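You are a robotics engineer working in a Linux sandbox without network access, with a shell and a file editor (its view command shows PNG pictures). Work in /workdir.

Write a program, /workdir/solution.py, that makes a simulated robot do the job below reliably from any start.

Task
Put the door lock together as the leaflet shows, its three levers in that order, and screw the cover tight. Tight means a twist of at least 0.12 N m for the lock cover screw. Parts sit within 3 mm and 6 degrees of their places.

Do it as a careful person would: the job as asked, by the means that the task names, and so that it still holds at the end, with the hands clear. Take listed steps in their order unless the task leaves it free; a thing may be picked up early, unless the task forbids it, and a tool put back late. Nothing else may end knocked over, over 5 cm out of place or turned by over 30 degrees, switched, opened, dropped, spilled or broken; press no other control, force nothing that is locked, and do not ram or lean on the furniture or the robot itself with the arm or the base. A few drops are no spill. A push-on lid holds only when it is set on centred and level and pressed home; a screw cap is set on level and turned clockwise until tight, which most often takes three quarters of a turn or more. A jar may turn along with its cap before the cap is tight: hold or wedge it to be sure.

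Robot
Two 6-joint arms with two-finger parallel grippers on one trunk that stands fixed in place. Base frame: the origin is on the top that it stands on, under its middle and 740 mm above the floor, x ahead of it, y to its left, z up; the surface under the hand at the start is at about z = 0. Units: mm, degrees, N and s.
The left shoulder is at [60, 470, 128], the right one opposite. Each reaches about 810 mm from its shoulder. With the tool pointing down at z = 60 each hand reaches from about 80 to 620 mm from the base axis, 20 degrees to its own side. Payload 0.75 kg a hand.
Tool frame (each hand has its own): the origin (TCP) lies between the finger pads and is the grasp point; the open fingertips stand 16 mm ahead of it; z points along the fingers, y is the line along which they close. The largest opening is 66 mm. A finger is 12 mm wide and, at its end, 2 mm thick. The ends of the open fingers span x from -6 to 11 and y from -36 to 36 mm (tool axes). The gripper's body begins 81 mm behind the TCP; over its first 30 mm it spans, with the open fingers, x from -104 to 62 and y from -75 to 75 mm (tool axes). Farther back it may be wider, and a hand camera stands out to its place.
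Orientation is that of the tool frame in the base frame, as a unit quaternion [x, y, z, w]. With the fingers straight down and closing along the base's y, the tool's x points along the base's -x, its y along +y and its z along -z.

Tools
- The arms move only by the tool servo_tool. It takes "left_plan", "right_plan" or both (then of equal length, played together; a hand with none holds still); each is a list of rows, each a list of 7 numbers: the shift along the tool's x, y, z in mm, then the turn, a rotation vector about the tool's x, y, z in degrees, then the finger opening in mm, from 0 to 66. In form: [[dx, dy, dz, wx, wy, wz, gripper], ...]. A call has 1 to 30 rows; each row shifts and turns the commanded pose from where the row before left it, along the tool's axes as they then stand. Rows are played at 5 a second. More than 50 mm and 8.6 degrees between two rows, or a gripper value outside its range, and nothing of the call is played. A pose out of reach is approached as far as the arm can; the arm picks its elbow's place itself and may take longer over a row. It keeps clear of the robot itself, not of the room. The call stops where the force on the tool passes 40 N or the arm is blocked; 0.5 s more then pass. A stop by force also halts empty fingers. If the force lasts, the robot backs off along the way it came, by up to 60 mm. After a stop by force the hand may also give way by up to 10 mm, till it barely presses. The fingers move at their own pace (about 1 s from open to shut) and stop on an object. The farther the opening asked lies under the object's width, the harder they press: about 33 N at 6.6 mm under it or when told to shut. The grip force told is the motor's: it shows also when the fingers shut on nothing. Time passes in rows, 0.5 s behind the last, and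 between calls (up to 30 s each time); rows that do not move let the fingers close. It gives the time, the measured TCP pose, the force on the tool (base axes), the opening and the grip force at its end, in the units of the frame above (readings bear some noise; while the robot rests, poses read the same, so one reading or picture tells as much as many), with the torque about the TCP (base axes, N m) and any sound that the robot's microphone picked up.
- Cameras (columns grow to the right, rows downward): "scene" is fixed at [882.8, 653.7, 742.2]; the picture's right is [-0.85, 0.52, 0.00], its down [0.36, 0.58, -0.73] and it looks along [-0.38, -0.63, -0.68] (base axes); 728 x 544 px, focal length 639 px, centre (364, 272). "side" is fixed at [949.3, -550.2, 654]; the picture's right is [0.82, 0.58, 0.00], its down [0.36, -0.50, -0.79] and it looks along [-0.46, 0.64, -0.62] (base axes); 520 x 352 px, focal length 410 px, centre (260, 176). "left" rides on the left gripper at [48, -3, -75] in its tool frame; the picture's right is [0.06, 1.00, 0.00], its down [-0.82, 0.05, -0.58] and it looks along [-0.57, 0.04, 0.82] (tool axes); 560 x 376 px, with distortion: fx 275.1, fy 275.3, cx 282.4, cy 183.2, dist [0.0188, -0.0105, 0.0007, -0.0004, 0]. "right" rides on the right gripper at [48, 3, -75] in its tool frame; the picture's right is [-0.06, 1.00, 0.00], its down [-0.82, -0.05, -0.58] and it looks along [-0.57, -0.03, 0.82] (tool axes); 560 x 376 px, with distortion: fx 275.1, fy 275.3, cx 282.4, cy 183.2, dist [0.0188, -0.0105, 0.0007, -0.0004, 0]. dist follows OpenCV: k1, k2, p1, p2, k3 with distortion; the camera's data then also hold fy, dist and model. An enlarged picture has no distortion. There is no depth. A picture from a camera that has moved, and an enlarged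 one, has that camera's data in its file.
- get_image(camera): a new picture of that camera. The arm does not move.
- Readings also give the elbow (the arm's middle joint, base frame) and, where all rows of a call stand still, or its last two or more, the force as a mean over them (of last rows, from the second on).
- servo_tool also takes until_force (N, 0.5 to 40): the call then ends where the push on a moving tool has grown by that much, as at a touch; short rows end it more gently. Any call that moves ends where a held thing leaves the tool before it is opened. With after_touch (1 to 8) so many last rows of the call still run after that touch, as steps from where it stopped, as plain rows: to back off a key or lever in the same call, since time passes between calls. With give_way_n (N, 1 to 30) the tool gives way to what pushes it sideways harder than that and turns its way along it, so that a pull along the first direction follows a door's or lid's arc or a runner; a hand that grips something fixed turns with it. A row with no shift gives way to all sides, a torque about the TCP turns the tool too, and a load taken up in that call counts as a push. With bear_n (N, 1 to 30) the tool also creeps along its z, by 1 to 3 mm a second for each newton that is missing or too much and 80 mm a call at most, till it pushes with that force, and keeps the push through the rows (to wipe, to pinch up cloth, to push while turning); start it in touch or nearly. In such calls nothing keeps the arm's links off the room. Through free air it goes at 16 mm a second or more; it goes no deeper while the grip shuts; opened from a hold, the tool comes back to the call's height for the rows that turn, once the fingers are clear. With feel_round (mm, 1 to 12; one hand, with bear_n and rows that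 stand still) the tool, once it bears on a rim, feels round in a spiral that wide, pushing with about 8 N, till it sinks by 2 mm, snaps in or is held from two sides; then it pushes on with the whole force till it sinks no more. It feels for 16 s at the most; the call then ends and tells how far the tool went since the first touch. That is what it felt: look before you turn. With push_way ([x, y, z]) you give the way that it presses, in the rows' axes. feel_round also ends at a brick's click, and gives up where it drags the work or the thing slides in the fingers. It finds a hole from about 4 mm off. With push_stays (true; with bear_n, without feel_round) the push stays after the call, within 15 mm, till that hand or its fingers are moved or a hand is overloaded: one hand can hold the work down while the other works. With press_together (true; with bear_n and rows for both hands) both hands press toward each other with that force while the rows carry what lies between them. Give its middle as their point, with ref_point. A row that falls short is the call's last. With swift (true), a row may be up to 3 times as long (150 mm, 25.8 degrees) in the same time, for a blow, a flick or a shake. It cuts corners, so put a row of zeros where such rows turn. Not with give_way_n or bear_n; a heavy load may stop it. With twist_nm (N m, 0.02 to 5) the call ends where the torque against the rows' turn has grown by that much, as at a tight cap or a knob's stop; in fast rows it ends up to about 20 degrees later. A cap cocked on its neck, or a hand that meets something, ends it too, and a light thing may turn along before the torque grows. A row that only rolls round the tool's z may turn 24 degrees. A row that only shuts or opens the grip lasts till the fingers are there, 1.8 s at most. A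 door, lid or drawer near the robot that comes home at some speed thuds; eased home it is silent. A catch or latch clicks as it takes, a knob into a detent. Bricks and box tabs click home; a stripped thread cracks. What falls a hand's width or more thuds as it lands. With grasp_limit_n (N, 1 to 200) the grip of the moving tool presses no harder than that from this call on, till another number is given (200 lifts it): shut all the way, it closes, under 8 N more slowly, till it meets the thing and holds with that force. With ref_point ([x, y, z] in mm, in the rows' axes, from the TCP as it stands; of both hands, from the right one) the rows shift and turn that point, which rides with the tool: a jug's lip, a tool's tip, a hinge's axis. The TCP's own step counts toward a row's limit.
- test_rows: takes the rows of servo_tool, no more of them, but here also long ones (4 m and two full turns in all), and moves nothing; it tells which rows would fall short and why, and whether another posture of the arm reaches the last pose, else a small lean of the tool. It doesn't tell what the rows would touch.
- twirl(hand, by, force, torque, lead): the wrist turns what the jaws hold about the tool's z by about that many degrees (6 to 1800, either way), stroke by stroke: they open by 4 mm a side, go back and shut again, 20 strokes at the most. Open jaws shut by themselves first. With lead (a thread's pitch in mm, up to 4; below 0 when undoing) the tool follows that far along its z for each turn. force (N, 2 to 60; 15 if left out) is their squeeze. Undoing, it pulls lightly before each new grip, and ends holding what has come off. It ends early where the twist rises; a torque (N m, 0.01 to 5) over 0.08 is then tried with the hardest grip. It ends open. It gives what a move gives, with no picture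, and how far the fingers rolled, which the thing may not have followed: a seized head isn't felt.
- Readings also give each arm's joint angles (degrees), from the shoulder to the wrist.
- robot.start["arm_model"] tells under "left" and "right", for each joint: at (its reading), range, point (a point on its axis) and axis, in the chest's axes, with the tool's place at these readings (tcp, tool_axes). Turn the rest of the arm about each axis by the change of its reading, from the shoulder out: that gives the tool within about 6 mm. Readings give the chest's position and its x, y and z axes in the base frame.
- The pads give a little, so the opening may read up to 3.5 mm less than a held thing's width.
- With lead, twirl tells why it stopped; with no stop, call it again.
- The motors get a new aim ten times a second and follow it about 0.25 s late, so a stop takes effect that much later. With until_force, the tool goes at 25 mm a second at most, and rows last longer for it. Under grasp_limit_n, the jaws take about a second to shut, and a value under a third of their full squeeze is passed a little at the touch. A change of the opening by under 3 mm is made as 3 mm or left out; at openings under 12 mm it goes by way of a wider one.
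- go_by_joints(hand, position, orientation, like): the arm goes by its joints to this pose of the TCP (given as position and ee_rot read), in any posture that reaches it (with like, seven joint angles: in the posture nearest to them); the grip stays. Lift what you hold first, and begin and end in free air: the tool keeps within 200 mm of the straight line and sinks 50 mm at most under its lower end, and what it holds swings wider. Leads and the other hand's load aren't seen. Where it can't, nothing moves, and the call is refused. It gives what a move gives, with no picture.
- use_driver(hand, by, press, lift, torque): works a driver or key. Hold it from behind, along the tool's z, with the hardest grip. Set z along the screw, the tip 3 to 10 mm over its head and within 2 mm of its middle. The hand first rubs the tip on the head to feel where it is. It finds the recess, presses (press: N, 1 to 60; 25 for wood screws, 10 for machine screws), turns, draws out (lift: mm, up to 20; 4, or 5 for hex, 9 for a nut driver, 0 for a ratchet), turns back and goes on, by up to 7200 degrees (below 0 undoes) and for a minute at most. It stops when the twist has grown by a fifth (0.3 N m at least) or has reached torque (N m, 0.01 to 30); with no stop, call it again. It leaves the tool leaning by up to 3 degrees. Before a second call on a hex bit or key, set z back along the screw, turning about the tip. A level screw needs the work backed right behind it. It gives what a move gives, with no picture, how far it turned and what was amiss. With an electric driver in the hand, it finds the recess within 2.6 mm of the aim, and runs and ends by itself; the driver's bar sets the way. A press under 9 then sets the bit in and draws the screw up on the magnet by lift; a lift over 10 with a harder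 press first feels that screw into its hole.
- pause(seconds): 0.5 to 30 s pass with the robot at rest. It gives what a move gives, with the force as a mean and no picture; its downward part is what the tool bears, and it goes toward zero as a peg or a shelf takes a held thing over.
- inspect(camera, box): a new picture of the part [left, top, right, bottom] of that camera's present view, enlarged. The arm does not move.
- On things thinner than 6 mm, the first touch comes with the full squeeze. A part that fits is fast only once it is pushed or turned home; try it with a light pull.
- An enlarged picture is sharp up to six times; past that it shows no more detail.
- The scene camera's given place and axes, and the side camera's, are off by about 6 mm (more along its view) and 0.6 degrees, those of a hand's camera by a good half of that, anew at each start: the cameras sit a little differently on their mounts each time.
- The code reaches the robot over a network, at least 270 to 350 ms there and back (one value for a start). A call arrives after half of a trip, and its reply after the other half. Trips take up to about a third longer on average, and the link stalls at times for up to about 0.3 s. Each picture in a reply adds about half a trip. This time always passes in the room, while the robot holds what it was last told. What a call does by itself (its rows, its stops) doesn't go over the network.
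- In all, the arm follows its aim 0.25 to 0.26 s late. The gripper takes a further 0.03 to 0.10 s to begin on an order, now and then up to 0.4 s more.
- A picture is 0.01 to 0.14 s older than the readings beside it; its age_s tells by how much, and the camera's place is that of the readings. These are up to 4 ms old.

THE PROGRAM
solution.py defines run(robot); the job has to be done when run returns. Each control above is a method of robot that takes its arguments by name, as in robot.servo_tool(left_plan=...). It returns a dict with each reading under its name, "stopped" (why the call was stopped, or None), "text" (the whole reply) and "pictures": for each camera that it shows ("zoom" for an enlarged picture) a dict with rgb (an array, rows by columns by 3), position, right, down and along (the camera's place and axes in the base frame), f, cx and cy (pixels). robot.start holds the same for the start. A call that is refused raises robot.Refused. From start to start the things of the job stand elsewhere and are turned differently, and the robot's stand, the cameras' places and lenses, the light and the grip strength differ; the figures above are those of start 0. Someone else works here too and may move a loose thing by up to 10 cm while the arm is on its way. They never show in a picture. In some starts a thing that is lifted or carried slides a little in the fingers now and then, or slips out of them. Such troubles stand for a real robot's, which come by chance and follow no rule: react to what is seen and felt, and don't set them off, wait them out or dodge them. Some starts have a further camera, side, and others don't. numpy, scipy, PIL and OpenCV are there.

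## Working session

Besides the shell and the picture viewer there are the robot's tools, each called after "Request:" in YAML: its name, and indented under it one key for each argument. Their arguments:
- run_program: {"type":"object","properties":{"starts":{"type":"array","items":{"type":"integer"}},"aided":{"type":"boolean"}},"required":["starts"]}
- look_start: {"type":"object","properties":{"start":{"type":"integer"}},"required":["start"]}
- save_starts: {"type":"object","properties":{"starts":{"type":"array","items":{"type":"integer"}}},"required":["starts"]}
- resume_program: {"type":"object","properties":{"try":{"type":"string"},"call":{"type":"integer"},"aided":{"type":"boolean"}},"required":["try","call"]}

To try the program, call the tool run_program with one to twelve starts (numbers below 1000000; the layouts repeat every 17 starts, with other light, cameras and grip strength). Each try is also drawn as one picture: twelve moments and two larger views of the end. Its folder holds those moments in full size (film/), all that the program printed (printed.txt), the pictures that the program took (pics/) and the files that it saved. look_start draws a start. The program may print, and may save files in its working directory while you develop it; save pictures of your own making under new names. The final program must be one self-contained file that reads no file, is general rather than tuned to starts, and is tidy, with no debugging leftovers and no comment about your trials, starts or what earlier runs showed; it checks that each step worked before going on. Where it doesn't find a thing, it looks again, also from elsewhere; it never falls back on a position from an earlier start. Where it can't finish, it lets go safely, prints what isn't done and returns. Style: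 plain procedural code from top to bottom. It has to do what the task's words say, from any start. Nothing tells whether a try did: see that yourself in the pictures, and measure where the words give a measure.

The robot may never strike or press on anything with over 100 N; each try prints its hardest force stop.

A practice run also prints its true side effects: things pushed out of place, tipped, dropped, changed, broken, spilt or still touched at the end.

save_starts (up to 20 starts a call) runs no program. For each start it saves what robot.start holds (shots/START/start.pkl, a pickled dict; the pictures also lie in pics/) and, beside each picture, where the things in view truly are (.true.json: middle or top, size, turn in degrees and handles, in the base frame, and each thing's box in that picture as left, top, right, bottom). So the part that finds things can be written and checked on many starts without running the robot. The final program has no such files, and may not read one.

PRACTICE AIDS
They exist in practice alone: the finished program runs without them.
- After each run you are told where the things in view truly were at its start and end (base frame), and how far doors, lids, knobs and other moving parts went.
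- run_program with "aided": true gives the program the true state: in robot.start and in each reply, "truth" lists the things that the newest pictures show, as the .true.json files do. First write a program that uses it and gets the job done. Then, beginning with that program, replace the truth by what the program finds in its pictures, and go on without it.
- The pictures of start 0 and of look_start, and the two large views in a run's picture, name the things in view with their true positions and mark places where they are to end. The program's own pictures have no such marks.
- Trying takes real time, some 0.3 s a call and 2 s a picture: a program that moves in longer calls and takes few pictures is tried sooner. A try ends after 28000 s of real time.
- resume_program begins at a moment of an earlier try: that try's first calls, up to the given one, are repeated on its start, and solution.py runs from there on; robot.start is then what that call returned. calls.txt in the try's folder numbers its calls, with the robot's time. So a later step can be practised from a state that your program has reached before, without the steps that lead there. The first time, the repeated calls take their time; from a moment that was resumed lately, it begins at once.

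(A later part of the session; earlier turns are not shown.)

```bash
cd /workdir && cat src/80_grips.py src/82_pick.py src/83_regrasp.py src/84_seat.py
```

```text
# ---------------------------------------------------------------- ways to hold a thing, and its seat in the case


def pinches(points, spins, width, depths, leans=range(-50, 51, 10), cost=0.0):
    """Rows of (pose of the fingertips on the thing, its width there, cost); a deep grip is better than a shallow one."""
    return [(shift(*point) @ spin @ ry(lean) @ rz(flip) @ DOWN @ shift(0, 0, depth), width, cost + (max(depths) - depth) / 6)
            for point, spin, lean, flip, depth in itertools.product(points, spins, leans, (0, 180), depths)]


def around(axis, step=15):
    return [axis(a) for a in range(0, 360, step)]


ROUND = range(-180, 180, 10)
GRIPS = {
    "latch": pinches(dots((-12, -4, 6), 0, 4.6), around(rx, 180), 8.1, (-0.5, 1, 2.5), ROUND)
    + pinches(dots((-12, -4, 6), 0, 4.6), [rx(90), rx(-90)], 9.3, (0.5, 2)),
    "follower": pinches([(0, 0, 12)], around(rz), 16.1, (0, 2, 4))
    + pinches([(0, 0, 7.8)], [rz(90)], 32, (1.5, 3), ROUND, 1.0) + pinches([(0, 0, 3)], [rx(180)], 14.1, (1.5,), cost=0.5)
    + pinches([(0, 0, 10.9)], [T @ ry(a) @ shift(-4.5, 0, 0) for T in around(rz) for a in (45, 55, 65, 80)], 16.1, (0.5,), [0], 1.0),
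    "spring": pinches([(0, 0, 0)], around(rx, 10), 9.8, (1, 2.2)),
    "dead bolt": pinches(dots((-36, -33), 0, 9), [rx(0)], 21.8, (0, 1.5)) + pinches([(-52, 0, 7)], [rx(0)], 21.8, (0, 3), cost=0.8)
    + pinches([(-38, 0, 6.2)], around(rx, 180), 21.8, (0, 3), ROUND, 0.6) + pinches([(-38, 0, 6.2)], [rx(90), rx(-90)], 12.5, (0, 4)),
    **dict.fromkeys(LEVERS, pinches(dots((-10, -2), 0, 1.5), around(rx, 180), 20.2, (2.5, 3.5), ROUND)
                    + pinches(dots((-10, -2), 0, 1.5), around(rx, 180), 20.2, (0.2, 1.1), ROUND, 1.5)
                    + pinches([(5, 0, 1.5)], [rx(90), rx(-90)], 3, (0, 3))),
    "cover": pinches([(2, 2, 9)], around(rz), 22.2, (0, 2, 4)),
    **dict.fromkeys(SCREWS, pinches([(0, 0, 11.8)], around(rz, 10), 9, (0.7, 1.7, 2.7), range(0, 121, 8))
                    + pinches([(0, 0, 4.3)], around(rz, 10), 4.7, (1.3,), (64, 76, 88, 100, 125, 140, 155), 0.5)
                    + pinches([(0, 0, 7)], [T @ rx(-76) for T in around(rz, 10)], 15, (2.4,), (-15, 0, 15), 1.0)),
    "driver": [(T @ shift(TIP[0, 3], 0, 0), *rest) for T, *rest in pinches([(0, 0, 72)], around(rz, 180), 32.2, (8,), [0])]
    + pinches([(0, 0, 72)], around(rz), 33.3, (4,), range(20, 91, 10), 1.0),
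    "case": pinches(dots((-58, -30, 0, 30, 58), (-45.5, 45.5), 40), [rz(0)], 3, (4, 7), range(-40, 41, 10))
    + pinches(dots(71.5, (-30, 0, 30), 40), [rz(90)], 3, (4, 7), range(-40, 41, 10))}
GRIPS = {name: tuple(map(np.array, zip(*rows))) for name, rows in GRIPS.items()}

FROM_BEHIND = np.where(np.arange(len(GRIPS["driver"][0])) < 4, 0, np.inf)

PARTS = ["latch", "follower", "spring", "dead bolt", *LEVERS, "cover", *SCREWS]
SEATS = {"latch": shift(-32.4, 27, FLOOR + 0.7), "follower": shift(2, 2, FLOOR) @ rz(45.5), "spring": shift(36.9, 27.1, FLOOR + 4.9),
         "dead bolt": shift(-26, -26, FLOOR), **{name: shift(-5, -26, FLOOR + 3 + 3 * k) for k, name in enumerate(LEVERS)},
         "cover": shift(0, 0, WALL + 0.2), **{name: shift(x, y, 41) for name, (x, y) in zip(SCREWS, SCREW_HOLES)},
         "driver": shift(60, 75, 9.5) @ rz(90)}
BASES = {**dict.fromkeys(PARTS, "case"), "driver": "tool board"}
ALIKE = {"follower": around(rz, 180), "spring": [a @ b for a in around(rz, 180) for b in around(rx, 10)],
         **dict.fromkeys(SCREWS + ["driver"], around(rz, 10))}
# How high above its seat a part may be let go, and by how much it may be rolled on its way in.
DROPS = {"spring": (2.5, 3.5, 4.5), "dead bolt": (0, 1.5, 3, 4.5), **dict(zip(LEVERS, ((5, 6.5, 8), (2, 3.5, 5), (0, 1.5, 2.5, 3.5, 4.5))))}
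ROLLS = {"latch": (0, -4, 4), "dead bolt": (0, -4, 4), **dict.fromkeys(LEVERS, (0, -5, 5))}


def rough_grips(name):
    """Level pinches across a thing just as it lies, for when none of its proper grips can be had."""
    T, rows = place(name), []
    skin, middle = apply(T, MODELS[name]["skin"]), apply(T, GRIPS[name][0][:, :3, 3].mean(0))
    for yaw, aside, height in itertools.product(range(0, 180, 15), (0, -3, 3), (0.8, 3)):
        base = shift(*middle[:2], skin[:, 2].min() + height) @ rz(yaw) @ shift(aside, 0, 0)
        x, y, z = apply(inv(base), skin).T
        across = y[(np.abs(x) < 7) & (z > 0)]
        if len(across) and np.ptp(across) < 45:
            spins = [inv(T) @ base @ shift(0, (across.min() + across.max()) / 2, 0) @ ry(lean) @ shift(0, 0, abs(lean) / 12)
                     for lean in (0, -15, 15, -30, 30)]
            rows += pinches([(0, 0, 0)], spins, np.ptp(across), (0,), [0], np.ptp(across) / 4 + abs(aside) / 4 + height / 4)
    return tuple(map(np.array, zip(*rows)))


def slant(T):
    """The cost of a hand that leans, above all sideways or with its camera low."""
    lean, side = np.degrees(np.arccos((-T[..., 2, 2]).clip(-1, 1))), np.degrees(np.arcsin(np.abs(T[..., 2, 1]).clip(0, 1)))
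    return np.where(lean < 58, (lean / 40) ** 3 + np.minimum((side / 7) ** 2, side / 12) + T[..., 2, 0].clip(None, 0) ** 2, np.inf)


def relief(points):
    """The height of what stands on the bench around these points, the case and the leaflet apart."""
    heights = np.zeros((400, 250), np.uint8)
    bodies = [apply(place(name), body) for name in things() if not set(chain(name)) & {"case", "leaflet", *HANDS}
              for body in MODELS[name]["bodies"]]
    for body in sorted(bodies, key=lambda body: body[:, 2].max()):
        cv2.fillConvexPoly(heights, cv2.convexHull((body[:, :2] / 4 + (0, 200)).round().astype(np.int32)), body[:, 2].max())
    cells = np.nan_to_num(points[..., :2] / 4 + (0, 200)).round().astype(int).clip(0, (249, 399))
    return cv2.dilate(heights, np.ones((7, 7)))[cells[..., 1], cells[..., 0]]


def body_room(T):
    """The gap between the corners of the gripper's body and the bench, the leaflet or the things that stand about."""
    points = np.vstack([BODY, fence(83, 75, -97) - (25, 0, 0)]) @ np.swapaxes(T[..., :3, :3], -1, -2) + T[..., None, :3, 3]
    gaps = points[..., 2] - (relief(points) - 10.0).clip(0)
    if "leaflet" in state:
        gaps = np.minimum(gaps, -depth_in(MODELS["leaflet"]["solids"], apply(inv(place("leaflet")), points)))
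    return gaps.min(-1)


def effort(hand, T):
    """The cost of holding the hand at T, or at each pose of a stack."""
    hard = strain(hand, T)
    return np.where((hard < 0.85) & (body_room(T) > 12), 4 * hard ** 2, np.inf) + slant(T)


def seatings(name):
    """The poses, in its base's frame, in which a thing may be brought to its seat."""
    return np.array([SEATS[name] @ rx(roll) @ alike for roll in ROLLS.get(name, [0]) for alike in ALIKE.get(name, [np.eye(4)])])


def around_seat(name):
    """A thing's base with the parts that go in before it, in the base's frame."""
    before = PARTS[:PARTS.index(name)] if name in PARTS else []
    return [(MODELS[other], SEATS.get(other, np.eye(4)), radius_of(other)) for other in [BASES[name]] + before]


def drop_for(name, seating, grip, width):
    """How high above its seat a part in this grip is best let go, and the cost of the fingers' want of room there."""
    scene, choices = around_seat(name), []
    for drop in DROPS.get(name, [0]):
        free = room(gripper(round(width + 1.5)), shift(0, 0, drop) @ seating @ grip, scene, 2.5)
        choices.append((tightness(free) + drop / 8, drop))
        if free >= 2.5:
            break
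    return min(choices)


def tightness(free, wanted=2.5):
    return np.inf if free < 0.1 else max(wanted - free, 0) ** 2 / 4


@functools.cache
def seatable(name):
    """Rows of (grip, pose of the fingertips in the base's frame, cost) that bring a thing to its seat."""
    poses, widths, _ = GRIPS[name]
    known, out = {}, []
    for seating in seatings(name):
        tips = seating @ poses
        for k in np.flatnonzero((tips[:, 2, 2] < -0.55) & (np.abs(tips[:, 2, 1]) < 0.088)):
            key = tuple(tips[k].round(1).flat)
            if key not in known:
                cost, drop = drop_for(name, seating, poses[k], widths[k]) if fits_between(name, poses[k], widths[k]) else (np.inf, 0)
                known[key] = shift(0, 0, drop) @ tips[k], cost
            if known[key][1] < np.inf:
                out.append((k, *known[key]))
    return tuple(map(np.array, zip(*out)))


def fits_between(name, pose, width):
    """Whether the fingers touch the thing only where they are meant to."""
    return name == "spring" or apart(fingers(round(width + 1, 1)), pose, MODELS[name], np.eye(4), 1) > 0
# ---------------------------------------------------------------- picking up and putting down


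def backed(T, mm):
    """T moved up by mm, square to the line along which the fingers close."""
    return shift(*unit(UP - T[2, 1] * T[:3, 1]) * mm) @ T


def grip_room(name, pose, width, scene):
    """The cost of the fingers' want of room in taking this grip on a thing, and the opening to come with."""
    T, choices = place(name) @ pose, []
    free = room(gripper(round(width)), T, scene, 2.5) if fits_between(name, pose, width) else 0
    for spare, cost in ((15, 0), (9, 0.4), (5, 1.2)) if free > 0.1 else ():
        model, beside = gripper(round(width + spare)), 4
        for mm in (4, 9, 18, 35):
            beside = room(model, backed(T, mm), scene + [(MODELS[name], place(name), radius_of(name))], beside)
        under = room(model, T, scene, free)
        choices.append((tightness(under) / 2 + tightness(beside, 4) + cost, round(width + spare)))
        if beside == 4 and under >= free - 0.2:
            break
    return min(choices, default=(np.inf, 66))


def best_grip(hand, name, grips, later):
    """The best of these grips on a thing, with its cost; later is what each grip costs afterwards."""
    poses, widths, extra = grips
    costs, scene, best = extra + later + effort(hand, place(name) @ poses), surroundings(name), dict(cost=np.inf)
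    for k in np.argsort(costs):
        if costs[k] >= best["cost"]:
            break
        cost, width = grip_room(name, poses[k], widths[k], scene)
        if costs[k] + cost < best["cost"] and arm_room(hand, readings_for(hand, place(name) @ poses[k])) > 0:
            best = dict(cost=costs[k] + cost, pose=poses[k], width=widths[k], least=widths[k] - 4.5, opening=width)
    return best


def seat_costs(hand, name):
    """What it costs to bring a part to its seat, for each grip."""
    k, tips, costs = seatable(name)
    out = np.full(len(GRIPS[name][0]), np.inf)
    np.minimum.at(out, k, costs + effort(hand, place(BASES[name]) @ tips))
    return out


def miss(name, why):
    now["missed"][name] = place(name)[:3, 3]
    raise Trouble("the %s %s" % (name, why))


def insist(camera, name, least, astray=np.zeros(6)):
    if not look_at(camera, name, least, astray):
        miss(whole(name), "is not where it was")


def reach_for(hand, name, grip):
    """Bring the open fingers to a grip, looking at the thing on the way down."""
    def pose():
        return place(name) @ grip["pose"]
    planned, model = pose(), gripper(grip["opening"])
    travel(hand, backed(planned, 45), 66)
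    insist(hand, name, 0.5, adrift(name, 3, 4))
    if not near(planned, pose(), 30, 12) or room(model, backed(pose(), 4), surroundings(name), 1) < 0:
        raise Trouble("the %s lies otherwise than it seemed" % name)
    glide(hand, backed(pose(), 16), 15, width=grip["opening"])
    settle(hand, backed(pose(), 14), 2.5, 4, 2)
    insist(hand, name, 0.42, adrift(name, 1.5, 2))
    glide(hand, backed(pose(), 3), 6)
    under = apply(pose(), model["corners"])[:, 2].min() - corners_of(name)[:, 2].min() + lift_of(name)
    if name in LEVERS + SCREWS and abs(lift_of(name)) < 3 and under < 2.5:
        # A thin thing is taken with the fingertips resting on what it lies on.
        settle(hand, shift(0, 0, 2.5 - under) @ pose(), 1, 1, 1.2, 12)
        glide(hand, shift(0, 0, -1.5 - under) @ pose(), 2, free=False)
    else:
        settle(hand, pose(), 1.2, 0.7, 1.2, 12)


def grasp(hand, name, grip):
    """Shut the fingers on the thing."""
    if not grip["least"] < set_fingers(hand, 0, 3) < grip["width"] + 2.5:
        loosen(whole(name), adrift(whole(name), 3, 8))
        raise Trouble("the fingers did not get hold of the %s" % name)


def pick(hand, name, grip):
    reach_for(hand, name, grip)
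    now["home"].discard(name)
    now["fumbles"][name] = now["fumbles"].get(name, 0) + 1
    grasp(hand, name, grip)
    axis = place(name)[:3, 2]
    way = 55 * axis if name == "driver" and axis[2] > 0.9 else 35 * UP
    hand_over(name, hand)
    loosen(name, (0.8, 1.2, 0.8, 2, 2, 3))
    glide(hand, shift(*way) @ tip(hand), 8, free=False)
    check_load(hand, name)
    now["fumbles"][name] = 0


def check_load(hand, name):
    """See how the thing now lies in the fingers."""
    loosen(name, (0.3, 0.1, 0.3, 0.3, 1, 0.3))
    if width_of(hand) < 0.5 or not any(look_at(hand, name, 0.38, adrift(name, *astray)) for astray in ((2, 4), (6, 14))):
        raise Trouble("the %s is not in the fingers as it should be" % name)


def let_go(hand, width, onto=None):
    """Open the fingers without a jerk and draw them up."""
    relax(hand)
    load = load_of(hand)
    if load:
        hand_over(load, onto)
        loosen(load, (0.8, 0.8, 1.5, 2, 2, 2))
    set_fingers(hand, min(width, 66), 3)
    start = tip(hand)
    play(hand, [readings_for(hand, backed(start, mm)) for mm in (4, 8, 13, 20, 30, 42)], free=False)
# ---------------------------------------------------------------- putting a thing down to take it anew

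YAWS = np.array(around(rz))
# Pairs of an attitude in which a thing may be let go on the bench, and the one in which it then comes to rest.
TOPPLES = [(rx(roll), rx(0)) for roll in (0, -20, 20, -40, 40, -55, 55)] + [(ry(pitch), rx(0)) for pitch in (-20, 20, -68, 68)]
RESTS = {
    "follower": TOPPLES[:3] + [(rx(side * roll), rx(side * 90)) for side in (-1, 1) for roll in (90, 105)],
    "spring": [(T, T) for T in around(rx, 10)], "cover": TOPPLES[:1],
    "driver": [(rx(98) @ T, rx(98) @ T) for T in around(rz)],
    **dict.fromkeys(["latch", "dead bolt", *LEVERS], TOPPLES),
    **dict.fromkeys(SCREWS, [(rx(tilt) @ T, rx(76) @ T) for T in around(rz, 10) for tilt in (56, 76, 110)])}
TOLL = 3.0


def gaps_on_bench(points, names):
    """How far these points, given as complex numbers, are from the footprints of the named things."""
    free = np.ones((700, 500), np.uint8)
    for name in names:
        cv2.fillConvexPoly(free, cv2.convexHull((corners_of(name)[:, :2] / 2 + (0, 350)).round().astype(np.int32)), 0)
    gaps = 2 * cv2.distanceTransform(free, cv2.DIST_L2, 5)
    return gaps[(points.imag / 2 + 350).round().astype(int).clip(0, 699), (points.real / 2).round().astype(int).clip(0, 499)]


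def free_spot(hand, name):
    """A bare place on the bench or a board, near the thing, where the hand can lean in any direction."""
    points = (np.arange(280, 571, 10)[:, None] + 1j * np.arange(-500, 501, 10)).ravel()
    others = [other for other in things() if other != name and carrier[other] not in HANDS]
    tall = [other for other in others if corners_of(other)[:, 2].max() > 40]
    costs = ((SIZES[name] + 30 - gaps_on_bench(points, others)).clip(0) * 8 + (150 - gaps_on_bench(points, tall)).clip(0)
             + np.abs(np.abs(points - complex(*shoulder[hand][:2, 3])) - 360) + 0.2 * np.abs(points - complex(*place(name)[:2, 3])))
    return shift(points[costs.argmin()].real, points[costs.argmin()].imag, 0)


def on_bench(name, attitude):
    T = attitude @ shift(*-MIDDLES[name])
    return shift(0, 0, -corners_of(name, T)[:, 2].min()) @ T


def spot_costs(hand, name, spot, attitude, grips, widths):
    """The cost, by yaw and grip, of holding a thing on the spot; and by grip, how high it has to be for the fingers' sake."""
    tips = on_bench(name, attitude) @ grips
    drops = (0.8 - tips[:, 2, 3] + 5 * np.abs(tips[:, 2, 0]) + (widths / 2 + 5) * np.abs(tips[:, 2, 1])).clip(0)
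    costs, good = np.full((len(YAWS), len(grips)), np.inf), (slant(tips) < 7) & (drops < 7)
    costs[:, good] = effort(hand, spot @ YAWS[:, None] @ tips[good])
    return costs, drops


def put_costs(hand, name, spot, later, grips, widths):
    """The cost, by way of resting, yaw and grip, of putting a thing down and taking it again; and the drops."""
    poses, spans, extra = GRIPS[name]
    useful, rows = np.isfinite(later), []
    for attitude, rest in RESTS[name]:
        costs, drops = spot_costs(hand, name, spot, attitude, grips, widths)
        if np.isfinite(costs).any():
            again, lifts = spot_costs(hand, name, spot, rest, poses[useful], spans[useful])
            costs += (again + (extra + later)[useful] + np.where(lifts > 0, np.inf, 0)).min(1, initial=np.inf)[:, None]
        rows.append((costs + TOLL + drops / 3 + norm(gap(attitude, rest)) / 40, drops))
    return tuple(map(np.array, zip(*rows)))


def detour_costs(hand, name, spot, later):
    """What each grip costs afterwards, if the thing may be put down once more on its way."""
    return np.minimum(later, put_costs(hand, name, spot, later, *GRIPS[name][:2])[0].min((0, 1)))


def put_plan(hand, name, spot, later):
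    """The cost and pose of the best way to put down a thing as it lies in the fingers."""
    grip, scene = inv(state[name]), surroundings(name)
    costs, drops = (table[..., 0] for table in put_costs(hand, name, spot, later, grip[None], np.array([width_of(hand)])))
    for way, yaw in zip(*np.unravel_index(np.argsort(costs, axis=None)[:40], costs.shape)):
        T = shift(0, 0, drops[way] + 0.5) @ spot @ YAWS[yaw] @ on_bench(name, RESTS[name][way][0])
        if costs[way, yaw] < np.inf and room(gripper(width_of(hand) + 6), shift(0, 0, 4) @ T @ grip, scene) > 3:
            return costs[way, yaw], T
    return np.inf, None


def put_down(hand, name, T):
    """Set the held thing on the bench at T, and see where it comes to rest."""
    goal = T @ inv(state[name])
    travel(hand, shift(0, 0, 25) @ goal)
    glide(hand, shift(0, 0, 3) @ goal, 8)
    settle(hand, goal, 5, 1, 3, free=False)
    let_go(hand, width_of(hand) + 8)
    now["missed"][name] = place(name)[:3, 3]
# ---------------------------------------------------------------- bringing a thing to its seat

# The height above its seat at which a thing first meets its base, and how far off its seat it may be left.
ENTRIES = {"latch": 15, "follower": 4.6, "spring": 12.3, "dead bolt": 22, **dict(zip(LEVERS, (19, 16, 13))), "cover": 6.2,
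           **dict.fromkeys(SCREWS, 5.2), "driver": 36}
SLACK = {**dict.fromkeys(PARTS, (2.4, 5)), "spring": (2.8, 6), "cover": (2, 1.6), **dict.fromkeys(SCREWS, (2.5, 12)),
         "driver": (8, 14)}
LANDED = 2.6    # a thing that stops less than this above its goal has arrived


def seat_plan(hand, name, options):
    """The cost, pose and drop of the best of these ways to seat a thing as it lies in the fingers."""
    grip = inv(state[name])
    costs, choices = effort(hand, place(BASES[name]) @ options @ grip), []
    for i in np.argsort(costs)[:4]:
        cost, drop = drop_for(name, options[i], grip, width_of(hand) + 1)
        choices.append((costs[i] + cost, options[i], drop))
    return min(choices, key=lambda item: item[0])


def look_at_seat(hand, name):
    """See the held thing and the base under it in the same light."""
    base = BASES[name]
    seat = corners_of(name, place(base) @ SEATS[name])
    check_load(hand, name)
    loosen(base, adrift(base, 0.2, 0.1))
    if name == "cover":
        seen = look_from_afar(name, base)
    else:
        view = zoom(hand, np.vstack([seat, corners_of("case")[8:16]]), 10) if base == "case" else zoom(hand, seat, 40)
        seen = observe(base, view, 0.42, adrift(base, 1, 1))
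    if not seen:
        miss(base, "is not where it was")
    if name in SCREWS:
        look_from_afar(name, "cover")
        view = zoom(hand, np.vstack([seat, corners_of(name)]), 5)
        observe(name, view, 0.45)
        observe("cover", view, 0.55, adrift(base, 1, 0))


def look_from_afar(name, base):
    """See a thing together with its base by each camera that stands off. Tells whether any shows the base."""
    seen = False
    for camera in fixed_cameras() + list(now["witnesses"]):
        view = zoom(camera, np.vstack([corners_of(name), corners_of(base)]), 8)
        seen |= observe(base, view, 0.48, adrift(whole(base), 1, 0.5))
        observe(name, view, 0.55 if name in SCREWS else 0.48)
    return seen


def sink(hand, goal, beyond):
    """Lower the hand to goal and this far beyond in short steps, bearing lightly and steering where it catches."""
    push, caught, left = np.zeros(2), 0, gap(goal, tip(hand))[2]
    while left > 0.7 - beyond and caught < (2 if left < LANDED else 5):
        play(hand, [readings_for(hand, shift(*push, max(left - 3.5 - min(caught, 1), -0.3 - beyond)) @ goal)], free=False)
        off = gap(goal, tip(hand))
        push, caught = (push / 2, 0) if left - off[2] > 0.8 else ((push - 0.7 * off[:2]).clip(-4, 4), caught + 1)
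        left = off[2]


def insert(hand, name, seating, drop):
    """Lower the held thing into its seat and let it go. Where it catches, look again and try a little aside."""
    def goal(height, aside=0j):
        return place(BASES[name]) @ shift(aside.real, aside.imag, height) @ seating @ inv(state[name])
    travel(hand, goal(ENTRIES[name] + 16))
    if name in SCREWS + ["cover"]:
        call_witness(hand, place(name)[:3, 3] - 20 * UP)
    look_at_seat(hand, name)
    # The latch goes in with its tail clear of the guides, and is then drawn back to leave the spring room.
    for aside in 0.9 * (name == "latch") + np.r_[0, 0, 1.6 * np.exp(2.5j * np.arange(5))]:
        glide(hand, goal(ENTRIES[name] + 5), 6, free=False)
        look_at_seat(hand, name)
        settle(hand, goal(ENTRIES[name] + 2.5, aside), 0.7, 1.5, 0.6, 10)
        sink(hand, goal(drop, aside), 0 if name in LEVERS else 1.5)
        look_at_seat(hand, name)
        if gap(goal(drop), tip(hand))[2] < LANDED:
            break
    else:
        raise Trouble("the %s does not go down into its seat" % name)
    if name in ("latch", "spring", "dead bolt"):
        settle(hand, goal(drop + gap(goal(drop), tip(hand))[2] + 0.2), 0.7, 1.5, 2, 6, free=False)
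    let_go(hand, width_of(hand) + 5, BASES[name])


def seat_error(name):
    """How far a thing is from its seat, in mm and degrees; round things may be spun."""
    T, seat = inv(place(BASES[name])) @ place(name), SEATS[name]
    if name in SCREWS + ["driver"]:
        return norm((T - seat)[:3, 3].clip((-np.inf, -np.inf, 0))), angle(T[:3, 2], UP)
    if name == "spring":
        return norm((T - seat)[:3, 3]), 90 - abs(90 - angle(T[:3, 0], seat[:3, 0]))
    return norm((T - seat)[:3, 3]), min(norm(gap(T, seat @ alike)[3:]) for alike in ALIKE.get(name, [np.eye(4)]))


def judge(name):
    """Note whether a thing that has just been seen is in its seat; the cover is then one with the case."""
    now["home"].discard(name)
    if all(np.less(seat_error(name), SLACK[name])):
        now["home"].add(name)
        hand_over(name, BASES[name])
        if name == "cover":
            believe(name, SEATS[name], (0.2, 0.2, 0.1, 0.05, 0.05, 0.2), on="case")
    return name in now["home"]


def seated(name):
    return name in now["home"] and name not in now["missed"]


def review(hand, name):
    """Look, with open fingers, at how a thing has come to rest on its base."""
    set_fingers(hand, 66, 4)
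    if name == "cover":
        look_from_afar(name, "case")
        look_over(place(name)[:3, 3], 280, 25, hand)
    look_at(hand, BASES[name], 0.42, adrift(BASES[name], 1, 1))
    insist(hand, name, 0.42, adrift(name, 2, 5))
    if name in SCREWS or not judge(name):
        look_from_afar(name, BASES[name])
        judge(name)
```

```bash
cd /workdir && cat src/86_case.py src/88_drive.py src/90_run.py; cat dev/x.py
```

```text
# ---------------------------------------------------------------- bringing the case within a hand's reach


def span_costs(hand, cells, tips, costs):
    """For each (x, y, yaw) of the case, the least cost of having the hand at any of these poses in the case's frame."""
    wrists = (tips @ inv(TIP) @ shift(0, 0, -WRIST))[:, :3, 3]
    order = np.argsort(costs)
    order = order[np.unique((wrists[order] / 18).round(), axis=0, return_index=True)[1]]
    toward = (complex(*shoulder[hand][:2, 3]) - cells[:, 0] - 1j * cells[:, 1]) * np.exp(-1j * np.radians(cells[:, 2]))
    spans = distance.cdist(np.column_stack([toward.real, toward.imag, np.full(len(cells), shoulder[hand][2, 3])]), wrists[order])
    return (costs[order] + np.interp(spans, (550, 570, 583, 592, 598, 700), (0, 0.3, 1, 2.2, 8, 60))).min(1)


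def work_costs(hand, names, cells):
    """For each (x, y, yaw) of the case, the cost of fitting these parts with this hand."""
    total = np.zeros(len(cells))
    for name in names:
        k, tips, costs = seatable(name)
        poses, _, extra = GRIPS[name]
        picks = np.minimum(effort(hand, place(name) @ poses), 3) if name in state else 0 * extra
        total += span_costs(hand, cells, tips, costs + extra[k] + picks[k] + slant(tips))
        if name in SCREWS:
            total += 2 * span_costs(hand, cells, (SEATS[name] @ shift(0, 0, 14) @ GRIPS["driver"][0])[:1], np.zeros(1))
    return total


def bench_room(cells):
    """For each (x, y, yaw) of the case, its gap to the other things on the bench, and how far it crowds them."""
    ends = np.array([95 + 70j, -95 + 70j, -95 - 70j, 95 - 70j])
    outline = np.linspace(ends, np.roll(ends, 1), 14, endpoint=False).ravel()
    points = cells[:, :1] + 1j * cells[:, 1:2] + outline * np.exp(1j * np.radians(cells[:, 2:]))
    others = {name for name in things() if not set(chain(name)) & {"case", *HANDS}}
    boards, leaflet, loose = (gaps_on_bench(points, others & set(group)).min(1) for group in (FURNITURE[1:3], ["leaflet"], SEATS))
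    return np.min([boards, leaflet, loose], axis=0), np.max([16 - boards, 24 - leaflet, 30 - loose, 0 * loose], axis=0)


def case_route(hand, names):
    """Poses that take the case, clear of the other things, to where the hand can fit these parts best."""
    T = place("case")
    steps = np.arange(-18, 19)
    grid = np.stack(np.meshgrid(T[0, 3] + 10 * steps, T[1, 3] + 12 * steps, heading(T[:3, 0]) + 6 * steps, indexing="ij"), -1)
    here = (18, 18, 18)
    gaps, crowding = (table.reshape(grid.shape[:3]) for table in bench_room(grid.reshape(-1, 3)))
    allowed = (gaps >= min(4, gaps[here])) & (grid[..., 0] <= max(T[0, 3], 520))
    toll = np.where(allowed, crowding ** 2 / 1200, np.inf)
    moves = np.stack(np.meshgrid(*[(-1, 0, 1)] * 3, indexing="ij"), -1)
    fares = norm(moves * (0.04, 0.05, 0.12), axis=-1)
    costs = np.full(gaps.shape, np.inf)
    costs[here] = 0
    for _ in range(36):
        costs = np.minimum(costs, ndimage.grey_erosion(costs, structure=-fares, mode="nearest") + toll)
    reached = np.isfinite(costs)
    totals = costs + 1.3 * (costs > 0)
    totals[reached] += work_costs(hand, names, grid[reached]) + (crowding[reached] - crowding[here]).clip(0) ** 2 / 120
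    route = [np.unravel_index(totals.argmin(), totals.shape)]
    while route[-1] != here:
        nearby = [tuple(cell) for cell in (route[-1] + moves.reshape(-1, 3)).clip(0, 36)]
        route.append(min((costs[cell] + fare, cell) for cell, fare in zip(nearby, fares.flat) if cell != route[-1])[1])
    return [shift(*grid[cell][:2], 0) @ rz(grid[cell][2]) for cell in route[-2::-1]]


def slide_case(step, pivot):
    """Take it that the case went along with this step of a point on it."""
    state["case"] = shift(*pivot[:2] + step[:2], 0) @ rz(step[5]) @ shift(*-pivot[:2], 0) @ state["case"]
    slip = np.r_[np.radians(np.cross(UP, state["case"][:3, 3] - pivot)), UP] * (2 + 0.3 * abs(step[5]) + 0.1 * norm(step[:3]))
    loosen("case", np.outer(slip, slip) + np.diag([2.0, 2.0, 0, 0, 0, 0]))


def case_grip(hand, handle, route):
    """The best grip for leading the case along the route."""
    T = place("case")
    grips = inv(T) @ place(handle) @ GRIPS[handle][0]
    step = gap(T, route[min(5, len(route) - 1)])
    spin, arms = 65 * np.radians(step[5]), grips[:, :3, 3] @ T[:3, :3].T
    twist = np.abs(65 * spin - np.cross(arms, step[:3])[:, 2]) / np.hypot(norm(step[:2]), spin)
    efforts = np.array([effort(hand, pose @ grips) for pose in route[:14]])
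    return best_grip(hand, handle, GRIPS[handle], 2 * efforts.clip(0, 6).mean(0) + efforts[:4].max(0) / 4 + twist / 20)


def drag_case(hand, handle, grip, route):
    """Lead the case along as much of the route as one grip allows."""
    reach_for(hand, handle, grip)
    grasp(hand, handle, grip)
    hold, unloaded, stuck = inv(place("case")) @ place(handle) @ grip["pose"], bias[hand], 0
    try:
        while route and stuck < 4:
            T, start = place("case"), tip(hand)
            left = np.array([norm(gap(T, pose) * (1, 1, 0, 0, 0, 1.5)) for pose in route])
            route = route[left.argmin():]
            stuck = 0 if left.argmin() else stuck + 1
            if len(route) == 1 and left.min() < 6:
                break
            ahead = route[min(2, len(route) - 1)]
            goal = ahead @ inv(T) @ start
            goal = frame((rz(gap(start, goal)[5] + heading(start[:2, 1]) - heading((T @ hold)[:2, 1])) @ T @ hold)[:3, :3],
                         np.r_[goal[:2, 3], (T @ hold)[2, 3]])
            if effort(hand, goal) == np.inf or room(gripper(width_of(hand)), goal, surroundings(*PARTS, "case")) < 3:
                break
            doubt[hand] = 3 * SCATTER ** 2
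            glide(hand, goal, 8)
            slide_case(gap(start, tip(hand)), start[:3, 3])
            if not any(look_at(camera, "case", 0.45) for camera in fixed_cameras() + [hand]):
                break
    finally:
        bias[hand] = unloaded
        let_go(hand, grip["opening"])
        loosen("case", (1.5, 1.5, 0, 0, 0, 1.5))
    insist(hand, "case", 0.42, adrift("case", 3, 3))


def bring_case(hand, names):
    """Move the case, by a wall or by the cover's boss, until the hand can fit these things with ease."""
    handle = "cover" if seated("cover") else "case"
    for _ in range(6):
        route = case_route(hand, names)
        if not route:
            return
        grips = {mover: case_grip(mover, handle, route) for mover in HANDS}
        mover = min(HANDS, key=lambda mover: grips[mover]["cost"] + 2 * (mover != hand))
        if grips[mover]["cost"] == np.inf:
            return
        make_way_for(mover)
        drag_case(mover, handle, grips[mover], route)
        for camera in fixed_cameras():
            look_at_furniture(camera, place("case")[:3, 3], 140)
# ---------------------------------------------------------------- turning the screws

LEAD, HOME = 0.8, 36.2    # the thread's pitch, and the height of a screw's foot when its head bears on the cover
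TWIST = 0.22              # N m read at the wrist: the 0.12 asked for, and the most that the wrist's own friction adds


def hole_of(screw, height=0.0):
    """The point this high above the cover, on the screw's axis."""
    return apply(place("case"), (*SEATS[screw][:2, 3], WALL + 2.6 + height))


def standing(screw):
    """The gap between a screw's head and the cover."""
    return (inv(place("case")) @ place(screw))[2, 3] - HOME


def over_hole(hand, screw, height, roll, tool):
    """The hand with the tool, a frame that rides on it, upright over the screw's hole."""
    return facing_pose(hand, hole_of(screw, height), 0, roll) @ swing(tool[:3, 2], -UP) @ shift(*-tool[:3, 3])


def free_rolls(hand, screw, tool):
    """The first and last roll of the longest clockwise stroke for which the hand has reach and room."""
    def free(roll):
        T = over_hole(hand, screw, 0, roll, tool)
        return bool(effort(hand, T) < np.inf and room(gripper(34), T, partner(hand)) > 15)
    runs = [list(rolls) for good, rolls in itertools.groupby(range(155, -156, -10), free) if good]
    rolls = max(runs, key=len, default=[0])
    if rolls[0] - rolls[-1] < 60:
        raise Trouble("the %s hand has no room to turn the %s" % (hand, screw))
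    return rolls[0], rolls[-1]


def bring_holes(hand, screws):
    """Move the case if the hand cannot hold the driver upright over these screws with ease."""
    if max(effort(hand, facing_pose(hand, hole_of(screw, 75), 0, 0)) for screw in screws) > 2.2:
        bring_case(hand, screws)


def turn_wrist(hand, degrees):
    send(hand, [command[hand] + (0, 0, 0, 0, 0, degrees * k / 14) for k in range(1, 15)], degrees=23)


def run_down(hand, screw):
    """Spin a screw that stands in its hole down to the cover with the fingertips."""
    pinch, left = shift(-2.5, 0, 0) @ DOWN, standing(screw) / LEAD * 360 + 60
    make_way_for(hand)
    first, last = free_rolls(hand, screw, pinch)
    travel(hand, over_hole(hand, screw, 30, first, pinch), 18)
    insist(hand, "cover", 0.42, adrift("cover", 2, 2))
    glide(hand, over_hole(hand, screw, 13, first, pinch), 8)
    settle(hand, over_hole(hand, screw, 12, first, pinch), 1.5, 2)
    while left > 0:
        insist(hand, "cover", 0.42)
        settle(hand, over_hole(hand, screw, max(0.7, standing(screw) / 2), first, pinch), 0.9, 0.7, 1, 12)
        if not 6 < set_fingers(hand, 0) < 10.5:
            break
        stroke = min(first - last, left + 30)
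        sunk, left = np.clip(standing(screw), 0, LEAD * stroke / 370), left - 0.97 * stroke
        believe(screw, shift(*SEATS[screw][:2, 3], HOME + standing(screw) - sunk), (0.2, 0.2, 1, 1, 1, 1), on="case")
        loosen("case", (2.5, 2.5, 0, 0, 0, 1.5))
        turn_wrist(hand, stroke)
        set_fingers(hand, 17)
        turn_wrist(hand, -stroke)
    let_go(hand, 17)
    review(hand, screw)


def engage(hand, screw, roll):
    """Set the driver's tip into the recess of the screw's head."""
    def goal(height):
        return over_hole(hand, screw, standing(screw) + 4.1 + height, roll, state["driver"])
    travel(hand, goal(24))
    for height in (12, 3, 3, 3, 3):
        check_load(hand, "driver")
        insist(hand, "cover", 0.42, adrift("cover", 1, 1))
        look_from_afar("driver", "cover")
        settle(hand, goal(height), 1, 1.5, 0.8)
        if height == 3:
            if settle(hand, goal(-0.8), 1, 0.9, 1, 6, free=False):
                return
            glide(hand, goal(7), 5, free=False)
    raise Trouble("the driver does not find the recess of the %s" % screw)


def drive(hand, screw):
    """Press the driver into the screw's head and turn it in small steps. Gives the twist that it then bears."""
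    call_witness(hand, hole_of(screw))
    first, last = free_rolls(hand, screw, state["driver"])
    first, twists = min(first, last + 220), [0.0]
    engage(hand, screw, first)
    for down, degrees in [(2.4, 0)] * 3 + [(0, 8)] * ((first - last) // 8):
        off = (hole_of(screw) - place("driver")[:3, 3])[:2]
        if norm(off) > 9 or twists[-1] > 0.36 or min(twists[-5:]) > TWIST:
            break
        aim = shift(*0.7 * off, -down) @ links(hand, command[hand])[2] @ state["driver"] @ rz(-degrees) @ inv(state["driver"])
        twists.append(-tip(hand)[:3, 2] @ send(hand, [solve(hand, aim)])[hand + "_wrist_torque"])
    relax(hand)
    loosen("case", (2, 2, 0, 0, 0, 3))
    glide(hand, shift(0, 0, 24) @ tip(hand), 5, free=False)
    return min(twists[-2:])
# ---------------------------------------------------------------- the job


def hand_for(name):
    if name not in state:
        return "left" if name in ("cover", "driver", *SCREWS) else "right"
    return nearer_hand((2 * place(name) + place("case"))[:3, 3] / 3)


def bring_in(hand, name):
    """Pick a thing up and seat it; where no grip serves for both, put it down so that it lies better."""
    look_over(place(name)[:3, 3], hand=hand)
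    look_at_furniture(hand, place(name)[:3, 3], 40)
    insist(hand, name, 0.45, adrift(name, 3, 4))
    if judge(name):
        return
    spot, plans = free_spot(hand, name), [seat_costs(hand, name)]
    grip = best_grip(hand, name, GRIPS[name], plans[0])
    while grip["cost"] > len(plans) * TOLL + 1.5 and len(plans) < 4:
        plans.append(detour_costs(hand, name, spot, plans[-1]))
        grip = best_grip(hand, name, GRIPS[name], plans[-1])
    if grip["cost"] == np.inf or now["fumbles"].get(name, 0) % 3 == 2:
        rough = dict(best_grip(hand, name, rough_grips(name), 0), least=0.8)
        grip = rough if rough["cost"] < np.inf else grip
    if grip["cost"] == np.inf:
        miss(name, "offers the %s hand no grip" % hand)
    pick(hand, name, grip)
    cost, seating, drop = seat_plan(hand, name, seatings(name))
    detour, T = put_plan(hand, name, spot, plans[-2:][0]) if cost > TOLL else (np.inf, None)
    if detour < cost:
        put_down(hand, name, T)
    elif cost == np.inf:
        raise Trouble("the %s cannot be seated as it lies in the fingers" % name)
    else:
        insert(hand, name, seating, drop)
        review(hand, name)


def fit_part(name):
    locate("case")
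    locate(name)
    if not seated(name):
        hand = hand_for(name)
        bring_case(hand, [other for other in PARTS[PARTS.index(name):] if hand_for(other) == hand])
        if name != "cover" or over("case", place(name)[:3, 3]) or check_inside():
            bring_in(hand, name)
    return seated(name)


def check_inside():
    """Before the cover hides them, see that the parts which nothing holds down are still in their seats."""
    doubtful = [name for name in ("latch", "follower", "spring", LEVERS[-1]) if seated(name)]
    for distance, lean in ((230, 0), (170, 32)):
        if doubtful:
            hand = look_over(place("case")[:3, 3] + 30 * UP, distance, lean)
            insist(hand, "case", 0.42, adrift("case", 2, 2))
            doubtful = [name for name in doubtful if not (look_at(hand, name, 0.42, adrift(name, 1, 3)) and judge(name))]
    now["missed"].update({name: place(name)[:3, 3] for name in doubtful})
    return all(map(fit_part, PARTS[:7]))


def fit_screw(name):
    if not (fit_part("cover") and fit_part(name)):
        return False
    if standing(name) > 0.5:
        hand = hand_for("driver")
        bring_holes(hand, [name])
        run_down(hand, name)
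    return seated(name) and standing(name) < 0.5


def stow_driver():
    """Have the driver stand in its block."""
    if "driver" in now["missed"]:
        now["missed"]["tool board"] = place("tool board")[:3, 3]
        locate("tool board")
        block = (place("tool board") @ SEATS["driver"])[:3, 3]
        if find_in_seat("driver", look_over(block + 50 * UP), block):
            del now["missed"]["driver"]
    locate("driver")
    if not seated("driver"):
        bring_in(nearer_hand(place("driver")[:3, 3]), "driver")
    return seated("driver")


def tighten_screws():
    """Fetch the driver, give each screw its twist and put the driver back."""
    if not (all(map(fit_screw, SCREWS)) and stow_driver()):
        return False
    hand = hand_for("driver")
    bring_holes(hand, SCREWS)
    make_way_for(hand)
    grip = best_grip(hand, "driver", GRIPS["driver"], FROM_BEHIND)
    if grip["cost"] == np.inf:
        miss("driver", "offers the %s hand no grip" % hand)
    pick(hand, "driver", grip)
    for screw in SCREWS * 4:
        if screw not in now["tight"] and drive(hand, screw) >= TWIST:
            now["tight"].add(screw)
    recover()
    return len(now["tight"]) == len(SCREWS)


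def recover():
    """Set down what a hand still holds and bring both hands clear."""
    for hand in HANDS:
        load = load_of(hand)
        if load and width_of(hand) < 0.5:
            now["missed"][load] = place(load)[:3, 3]
            forget(load)
        elif load:
            glide(hand, shift(0, 0, max(75 - corners_of(load)[:, 2].min(), 0)) @ tip(hand), 8, free=False)
            set_aside(hand, load)
        if not load_of(hand) and room(gripper(width_of(hand)), tip(hand), surroundings()) < 15:
            let_go(hand, max(width_of(hand) + 6, opening[hand]))


def set_aside(hand, name):
    """Put the driver into its block, and anything else down on a free spot in any way that the hand can."""
    if name == "driver" and seat_plan(hand, name, SEATS[name][None])[0] < np.inf:
        now["witnesses"].discard(other_hand(hand))
        insert(hand, name, SEATS[name], 0)
        return review(hand, name)
    spot = free_spot(hand, name)
    T = put_plan(hand, name, spot, np.zeros(len(GRIPS[name][0])))[1]
    if T is None:
        T = spot @ on_bench(name, frame(place(name)[:3, :3]))
        T = shift(0, 0, max(2 - apply(T @ inv(state[name]), gripper(width_of(hand))["corners"])[:, 2].min(), 0)) @ T
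    put_down(hand, name, T)


def withdraw():
    for hand in HANDS:
        park(hand)
    return True


def persist(step, *arguments, tries=14):
    """Repeat a step until it tells that its work is done. Gives None then, else the reason for its failure."""
    reason = "it did not come right"
    for _ in range(tries):
        try:
            recover()
            if step(*arguments):
                return None
        except Exception as trouble:
            reason = trouble
    return reason


STEPS = [("finding the parts", survey), *[("fitting the " + name, fit_part, name) for name in PARTS[:8]],
         *[("fitting the " + name, fit_screw, name) for name in SCREWS],
         ("tightening the screws", tighten_screws), ("putting the driver back", stow_driver)]


def run(robot):
    wake(robot)
    for k, (_, step, *arguments) in enumerate(STEPS):
        reason = persist(step, *arguments)
        if reason:
            print("Not done: %s (%s)." % ("; ".join(title for title, *_ in STEPS[k:]), reason))
            break
    if persist(withdraw, tries=4):
        print("Not done: bringing the hands clear.")
"""Development only: the source pieces plus logging helpers, for experiments run as solution.py."""
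import sys; sys.path.insert(0,'/workdir/dev')
from load import *
import time,pickle,traceback
LOG=None
def log(*a):
    global LOG
    if LOG is None: LOG=open('log.txt','w')
    print('%6.1f'%(now['reading']['time_s'] if 'reading' in now else 0),*[np.round(x,2) if isinstance(x,(float,np.ndarray)) else x for x in a],file=LOG,flush=True)
NAMES={'rim lock case':'case','latch bolt':'latch','latch spring':'spring','spindle follower':'follower','dead bolt':'dead bolt','brass lock lever':'brass lever','blued lock lever':'blued lever','copper lock lever':'copper lever','lock cover':'cover','lock leaflet':'leaflet','short screwdriver':'driver','lock cover board':'tool board','lock parts board':'parts board','lock cover screw':'screw'}
def flat_of(T): return np.r_[T[:3,3],heading(T[:3,0]),angle(T[:3,2],UP)]
shots=[0]
def snap(view,names,tag=''):
    im=draw(view,[(MODELS[n],place(n)) for n in names if n in state],1)
    shots[0]+=1; cv2.putText(im,'%d %s'%(shots[0],tag),(4,16),0,.5,(255,255,0),1); Image.fromarray(im).save('v%03d.jpg'%shots[0],quality=88)
_accept=accept; __all__=None; del __all__
def accept(name,view,T,info):
    step=gap(place(name),T); s=_accept(name,view,T,info)
    log('  saw',name,view['camera'],'step',step,'surprise %.0f'%s,'support %.2f'%support(MODELS[name],place(name),view,neighbours(name))[0]); return s
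import load as _l; _l.accept=accept
def seed(robot):
    """Park, calibrate, and take the furniture from the truth."""
    wake(robot)
    for h in HANDS: park(h); calibrate_fingers(h)
    truth=list(robot.start['truth'])
    for cam in robot.start['pictures']:
        if cam not in HANDS: truth+=[t for t in robot.get_image(camera=cam)['truth'] if t['name'] not in [u['name'] for u in truth]]
    for t in truth:
        if NAMES.get(t['name']) in FURNITURE: believe(NAMES[t['name']],truth_pose(t),(2,2,.2,.05,.05,1))
        if NAMES.get(t['name'])=='driver': believe('driver',shift(*t['centre'][:2],12)@rz(t['yaw']+95),(5,5,2,2,2,5))
    for cam in robot.start['pictures']:
        if cam in HANDS: continue
        for n in FURNITURE[:3]:
            if n in state: observe(n,zoom(cam,corners_of(n),20),.35)
    return truth
def tell(h,tag=''):
    r=now['reading']; log(tag,h,tip(h)[:3,3],'F',np.array(r[h+'_contact_force']),'M',np.array(r[h+'_wrist_torque']),'w',r[h+'_gripper_width'],r[h+'_grasp_force'],r['stopped'])
def traced(fn,fmt):
    """Replace a source function by one that logs its result."""
    f=getattr(_l,fn)
    def g(*a,**k):
        r=f(*a,**k); fmt(r,*a,**k); return r
    setattr(_l,fn,g); globals()[fn]=g
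traced('search',lambda r,name,view,point,att: log('    search',name,view['camera'],point[:2].round(),len(att),'score %.2f'%r[0],flat_of(r[1])))
def tile(view,name,tag=''):
    im=cv2.resize(draw(view,[(MODELS[name],place(name))],2,crop=30),(280,210),interpolation=cv2.INTER_AREA); cv2.putText(im,tag,(3,12),0,.4,(255,255,0),1); return im
def wrapped(fn,before=None,after=None):
    f=getattr(_l,fn)
    def g(*a,**k):
        if before: before(*a,**k)
        try: r=f(*a,**k)
        except Trouble as e: log('!!',fn,e); raise
        except Exception as e:
            if not hasattr(e,'told'): e.told=1; log('!! CRASH',fn,traceback.format_exc()[-900:])
            raise
        if after: after(r,*a,**k)
        return r
    setattr(_l,fn,g); globals()[fn]=g
TILES=[]
def keep(view,names,tag='',size=(400,270)):
    im=draw(view,[(MODELS[n],place(n)) for n in names if n in state],1) if 0 else view['rgb'].copy()
    for i,n in enumerate(names):
        if n in state: im=draw(view,[(MODELS[n],place(n))],1,neighbours(n),im)
    shots[0]+=1; cv2.putText(im,'%d %s'%(shots[0],tag),(4,18),0,.65,(255,255,0),2); Image.fromarray(im).save('v%03d.jpg'%shots[0],quality=85); return shots[0]
def _obs(r,name,view,*a,**k):
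    n=keep(view,[name],name+(' ok' if r else ' NO')); log('  observe #%d'%n,name,view['camera'],r,'' if r else 'share %.2f len %d'%tuple(now['last'][:2]))
wrapped('match',after=lambda r,*a,**k: now.__setitem__('last',r))
wrapped('observe',after=_obs)
wrapped('enter',after=lambda r,name,view,*a: log('ENTER #%d'%keep(view,[name],'enter '+name),name,view['camera'],flat_of(place(name))))
_calls=[0]
wrapped('send',after=lambda r,*a,**k: _calls.__setitem__(0,_calls[0]+1))
wrapped('settle',before=lambda *a,**k: now.__setitem__('c0',_calls[0]),after=lambda r,hand,T,*a,**k: log('  settle',r,'calls',_calls[0]-now['c0'],gap(tip(hand),T)))
wrapped('grasp',after=lambda r,hand,*a: tell(hand,'  grasp'))
wrapped('best_grip',after=lambda r,hand,name,G,*a,**k: log('best_grip',hand,name,'ROUGH'*(G is not GRIPS[name]),float(r['cost']),*(('w',r['width'],r['opening'],'lean %.0f'%angle((place(name)@r['pose'])[:3,2],-UP),r['pose'][:3,3]) if 'pose' in r else ())))
def seat_err(name):
    return min((gap(SEATS[name]@a,inv(place(BASES[name]))@place(name)) for a in ALIKE.get(name,[np.eye(4)])),key=lambda g:norm(g[3:]))
def _play(r,hand,path,*a,**k):
    if now.get('insink') and load_of(hand): log('     sink',now['insink'],seat_err(now['insink']),'F',np.array(r[hand+'_contact_force']),true_seat(now['insink']))
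wrapped('play',after=_play)
wrapped('sink',before=lambda hand,*a: now.__setitem__('insink',load_of(hand)),after=lambda r,*a: now.pop('insink'))
wrapped('slide_case',after=lambda r,step,pivot: log('   drag step',step[[0,1,5]],'case',flat_of(place('case'))[[0,1,3]],'F',np.array(now['reading'][now['hand']+'_contact_force'])))
wrapped('drag_case',before=lambda hand,handle,k,route: (now.__setitem__('hand',hand),log('DRAG',hand,handle,flat_of(place('case'))[[0,1,3]],'->',flat_of(route[-1])[[0,1,3]],len(route))),after=lambda r,*a: log('DRAGGED',flat_of(place('case'))[[0,1,3]]))
wrapped('seat_plan',after=lambda r,hand,name,*a: log('seat_plan',name,'cost %.2f drop %.1f lean %.0f'%(r[0],r[2],angle((r[1]@inv(state[name]))[:3,2],-UP))))
wrapped('put_plan',after=lambda r,hand,name,*a: log('put_plan',name,'cost %.2f'%r[0],r[1] is not None and flat_of(r[1])))
wrapped('put_down',before=lambda hand,name,T: log('PUT DOWN',name,flat_of(T)))
wrapped('look_at_seat',after=lambda r,hand,name: log('  at seat',name,seat_err(name),true_seat(name)))
wrapped('review',after=lambda r,hand,name: log('REVIEW',name,seated(name),seat_err(name)))
wrapped('locate',before=lambda name: (name not in state or name in now['missed']) and log('LOCATE',name,now['missed'].get(name)))
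for _n in ('fit_part','recover','survey','fit_screw','bring_in','run_down','tighten_screws','stow_driver','withdraw'): wrapped(_n)
TABLES=('state','slots','carrier','shoulder','joints','opening','command','bias','doubt')
def checkpoint(tag):
    n=now['robot'].n
    pickle.dump(({k:v for k,v in now.items() if k!='robot'},{t:getattr(_l,t) for t in TABLES},n),open('cp_%s.pkl'%tag.replace(' ','_'),'wb')); log('CHECKPOINT',tag,'call',n,'cpu %.0f'%time.process_time())
def restore(robot,run,tag):
    a,b,n=pickle.load(open('/workdir/runs/%s/cp_%s.pkl'%(run,tag),'rb')); now.update({'home':set(),'fumbles':{},**a},robot=robot); robot.n=n
    for t in TABLES: getattr(_l,t).update(b[t])
def true_of(name):
    """The truth's entry nearest to the believed place of a thing."""
    c=apply(place(name),MIDDLES[name]); ts=[t for t in now['reading'].get('truth',[]) if NAMES.get(t['name'])==name.split()[-1] or NAMES.get(t['name'])==name]
    t=min(ts,key=lambda t:norm(t['centre']-c),default=None)
    return t and (t['centre'],t['yaw'],t['tilt'])
def true_seat(name):
    """The true middle of a thing relative to its seat, in the base's frame."""
    a,b=true_of(name),true_of(BASES[name])
    return a and b and ('TRUE',(apply(inv(shift(*b[0][:2],0)@rz(b[1])),a[0])-apply(SEATS[name],MIDDLES[name])).round(1).tolist(),'tilt',a[2])
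wrapped('turn_wrist',after=lambda r,hand,d: d>0 and log('  stroke',int(d),'w',now['reading'][hand+'_gripper_width'],'z %.1f'%tip(hand)[2,3],[true_of(s) for s in SCREWS if s in state and carrier[s]=='case'],true_of('case')))
def _drive(r,hand,screw): log('DRIVE',screw,'twist %.2f'%r,now.pop('tw'),true_of(screw),true_of('case'))
wrapped('drive',before=lambda hand,screw: (now.update(tw=[],sc=screw),log('drive from',true_of(screw),true_of('case'),'standing %.1f'%standing(screw))),after=_drive)
wrapped('send',after=lambda r,hand,*a,**k: 'tw' in now and tip(hand)[2,3]<116 and now['tw'].append((round(r[hand+'_wrist_torque'][2]*100),round(r[hand+'_contact_force'][2]),*(place('driver')[:3,3]-hole_of(now['sc'],4.1)).round(1).tolist())))
def _inside(r,*a):
    for n in PARTS[:7]: log('INSIDE',n,true_seat(n),(true_of(n) and true_of('case') and wrap(true_of(n)[1]-true_of('case')[1])))
wrapped('check_inside',after=_inside)
def go(robot,run=None,first=0,last=99):
    """The whole job with checkpoints; or its rest from the checkpoint before step `first` of an earlier run."""
    robot=rec.Rec(robot); t0=time.time()
    if run: restore(robot,run,str(first))
    else: wake(robot)
    try:
        for k,(title,step,*arguments) in enumerate(STEPS):
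            if not first<=k<last: continue
            log('====',k,title,'real %.0f'%(time.time()-t0)); checkpoint(str(k))
            reason=persist(getattr(_l,step.__name__) if step.__name__!='g' else step,*arguments)
            if reason: log('GAVE UP',title,reason); print('GAVE UP',title,reason); break
        log('==== END',persist(withdraw,tries=4),'real %.0f'%(time.time()-t0),'cpu %.0f'%time.process_time())
    except Exception:
        log('CRASH',traceback.format_exc()); print('CRASH',traceback.format_exc()[-300:])
```

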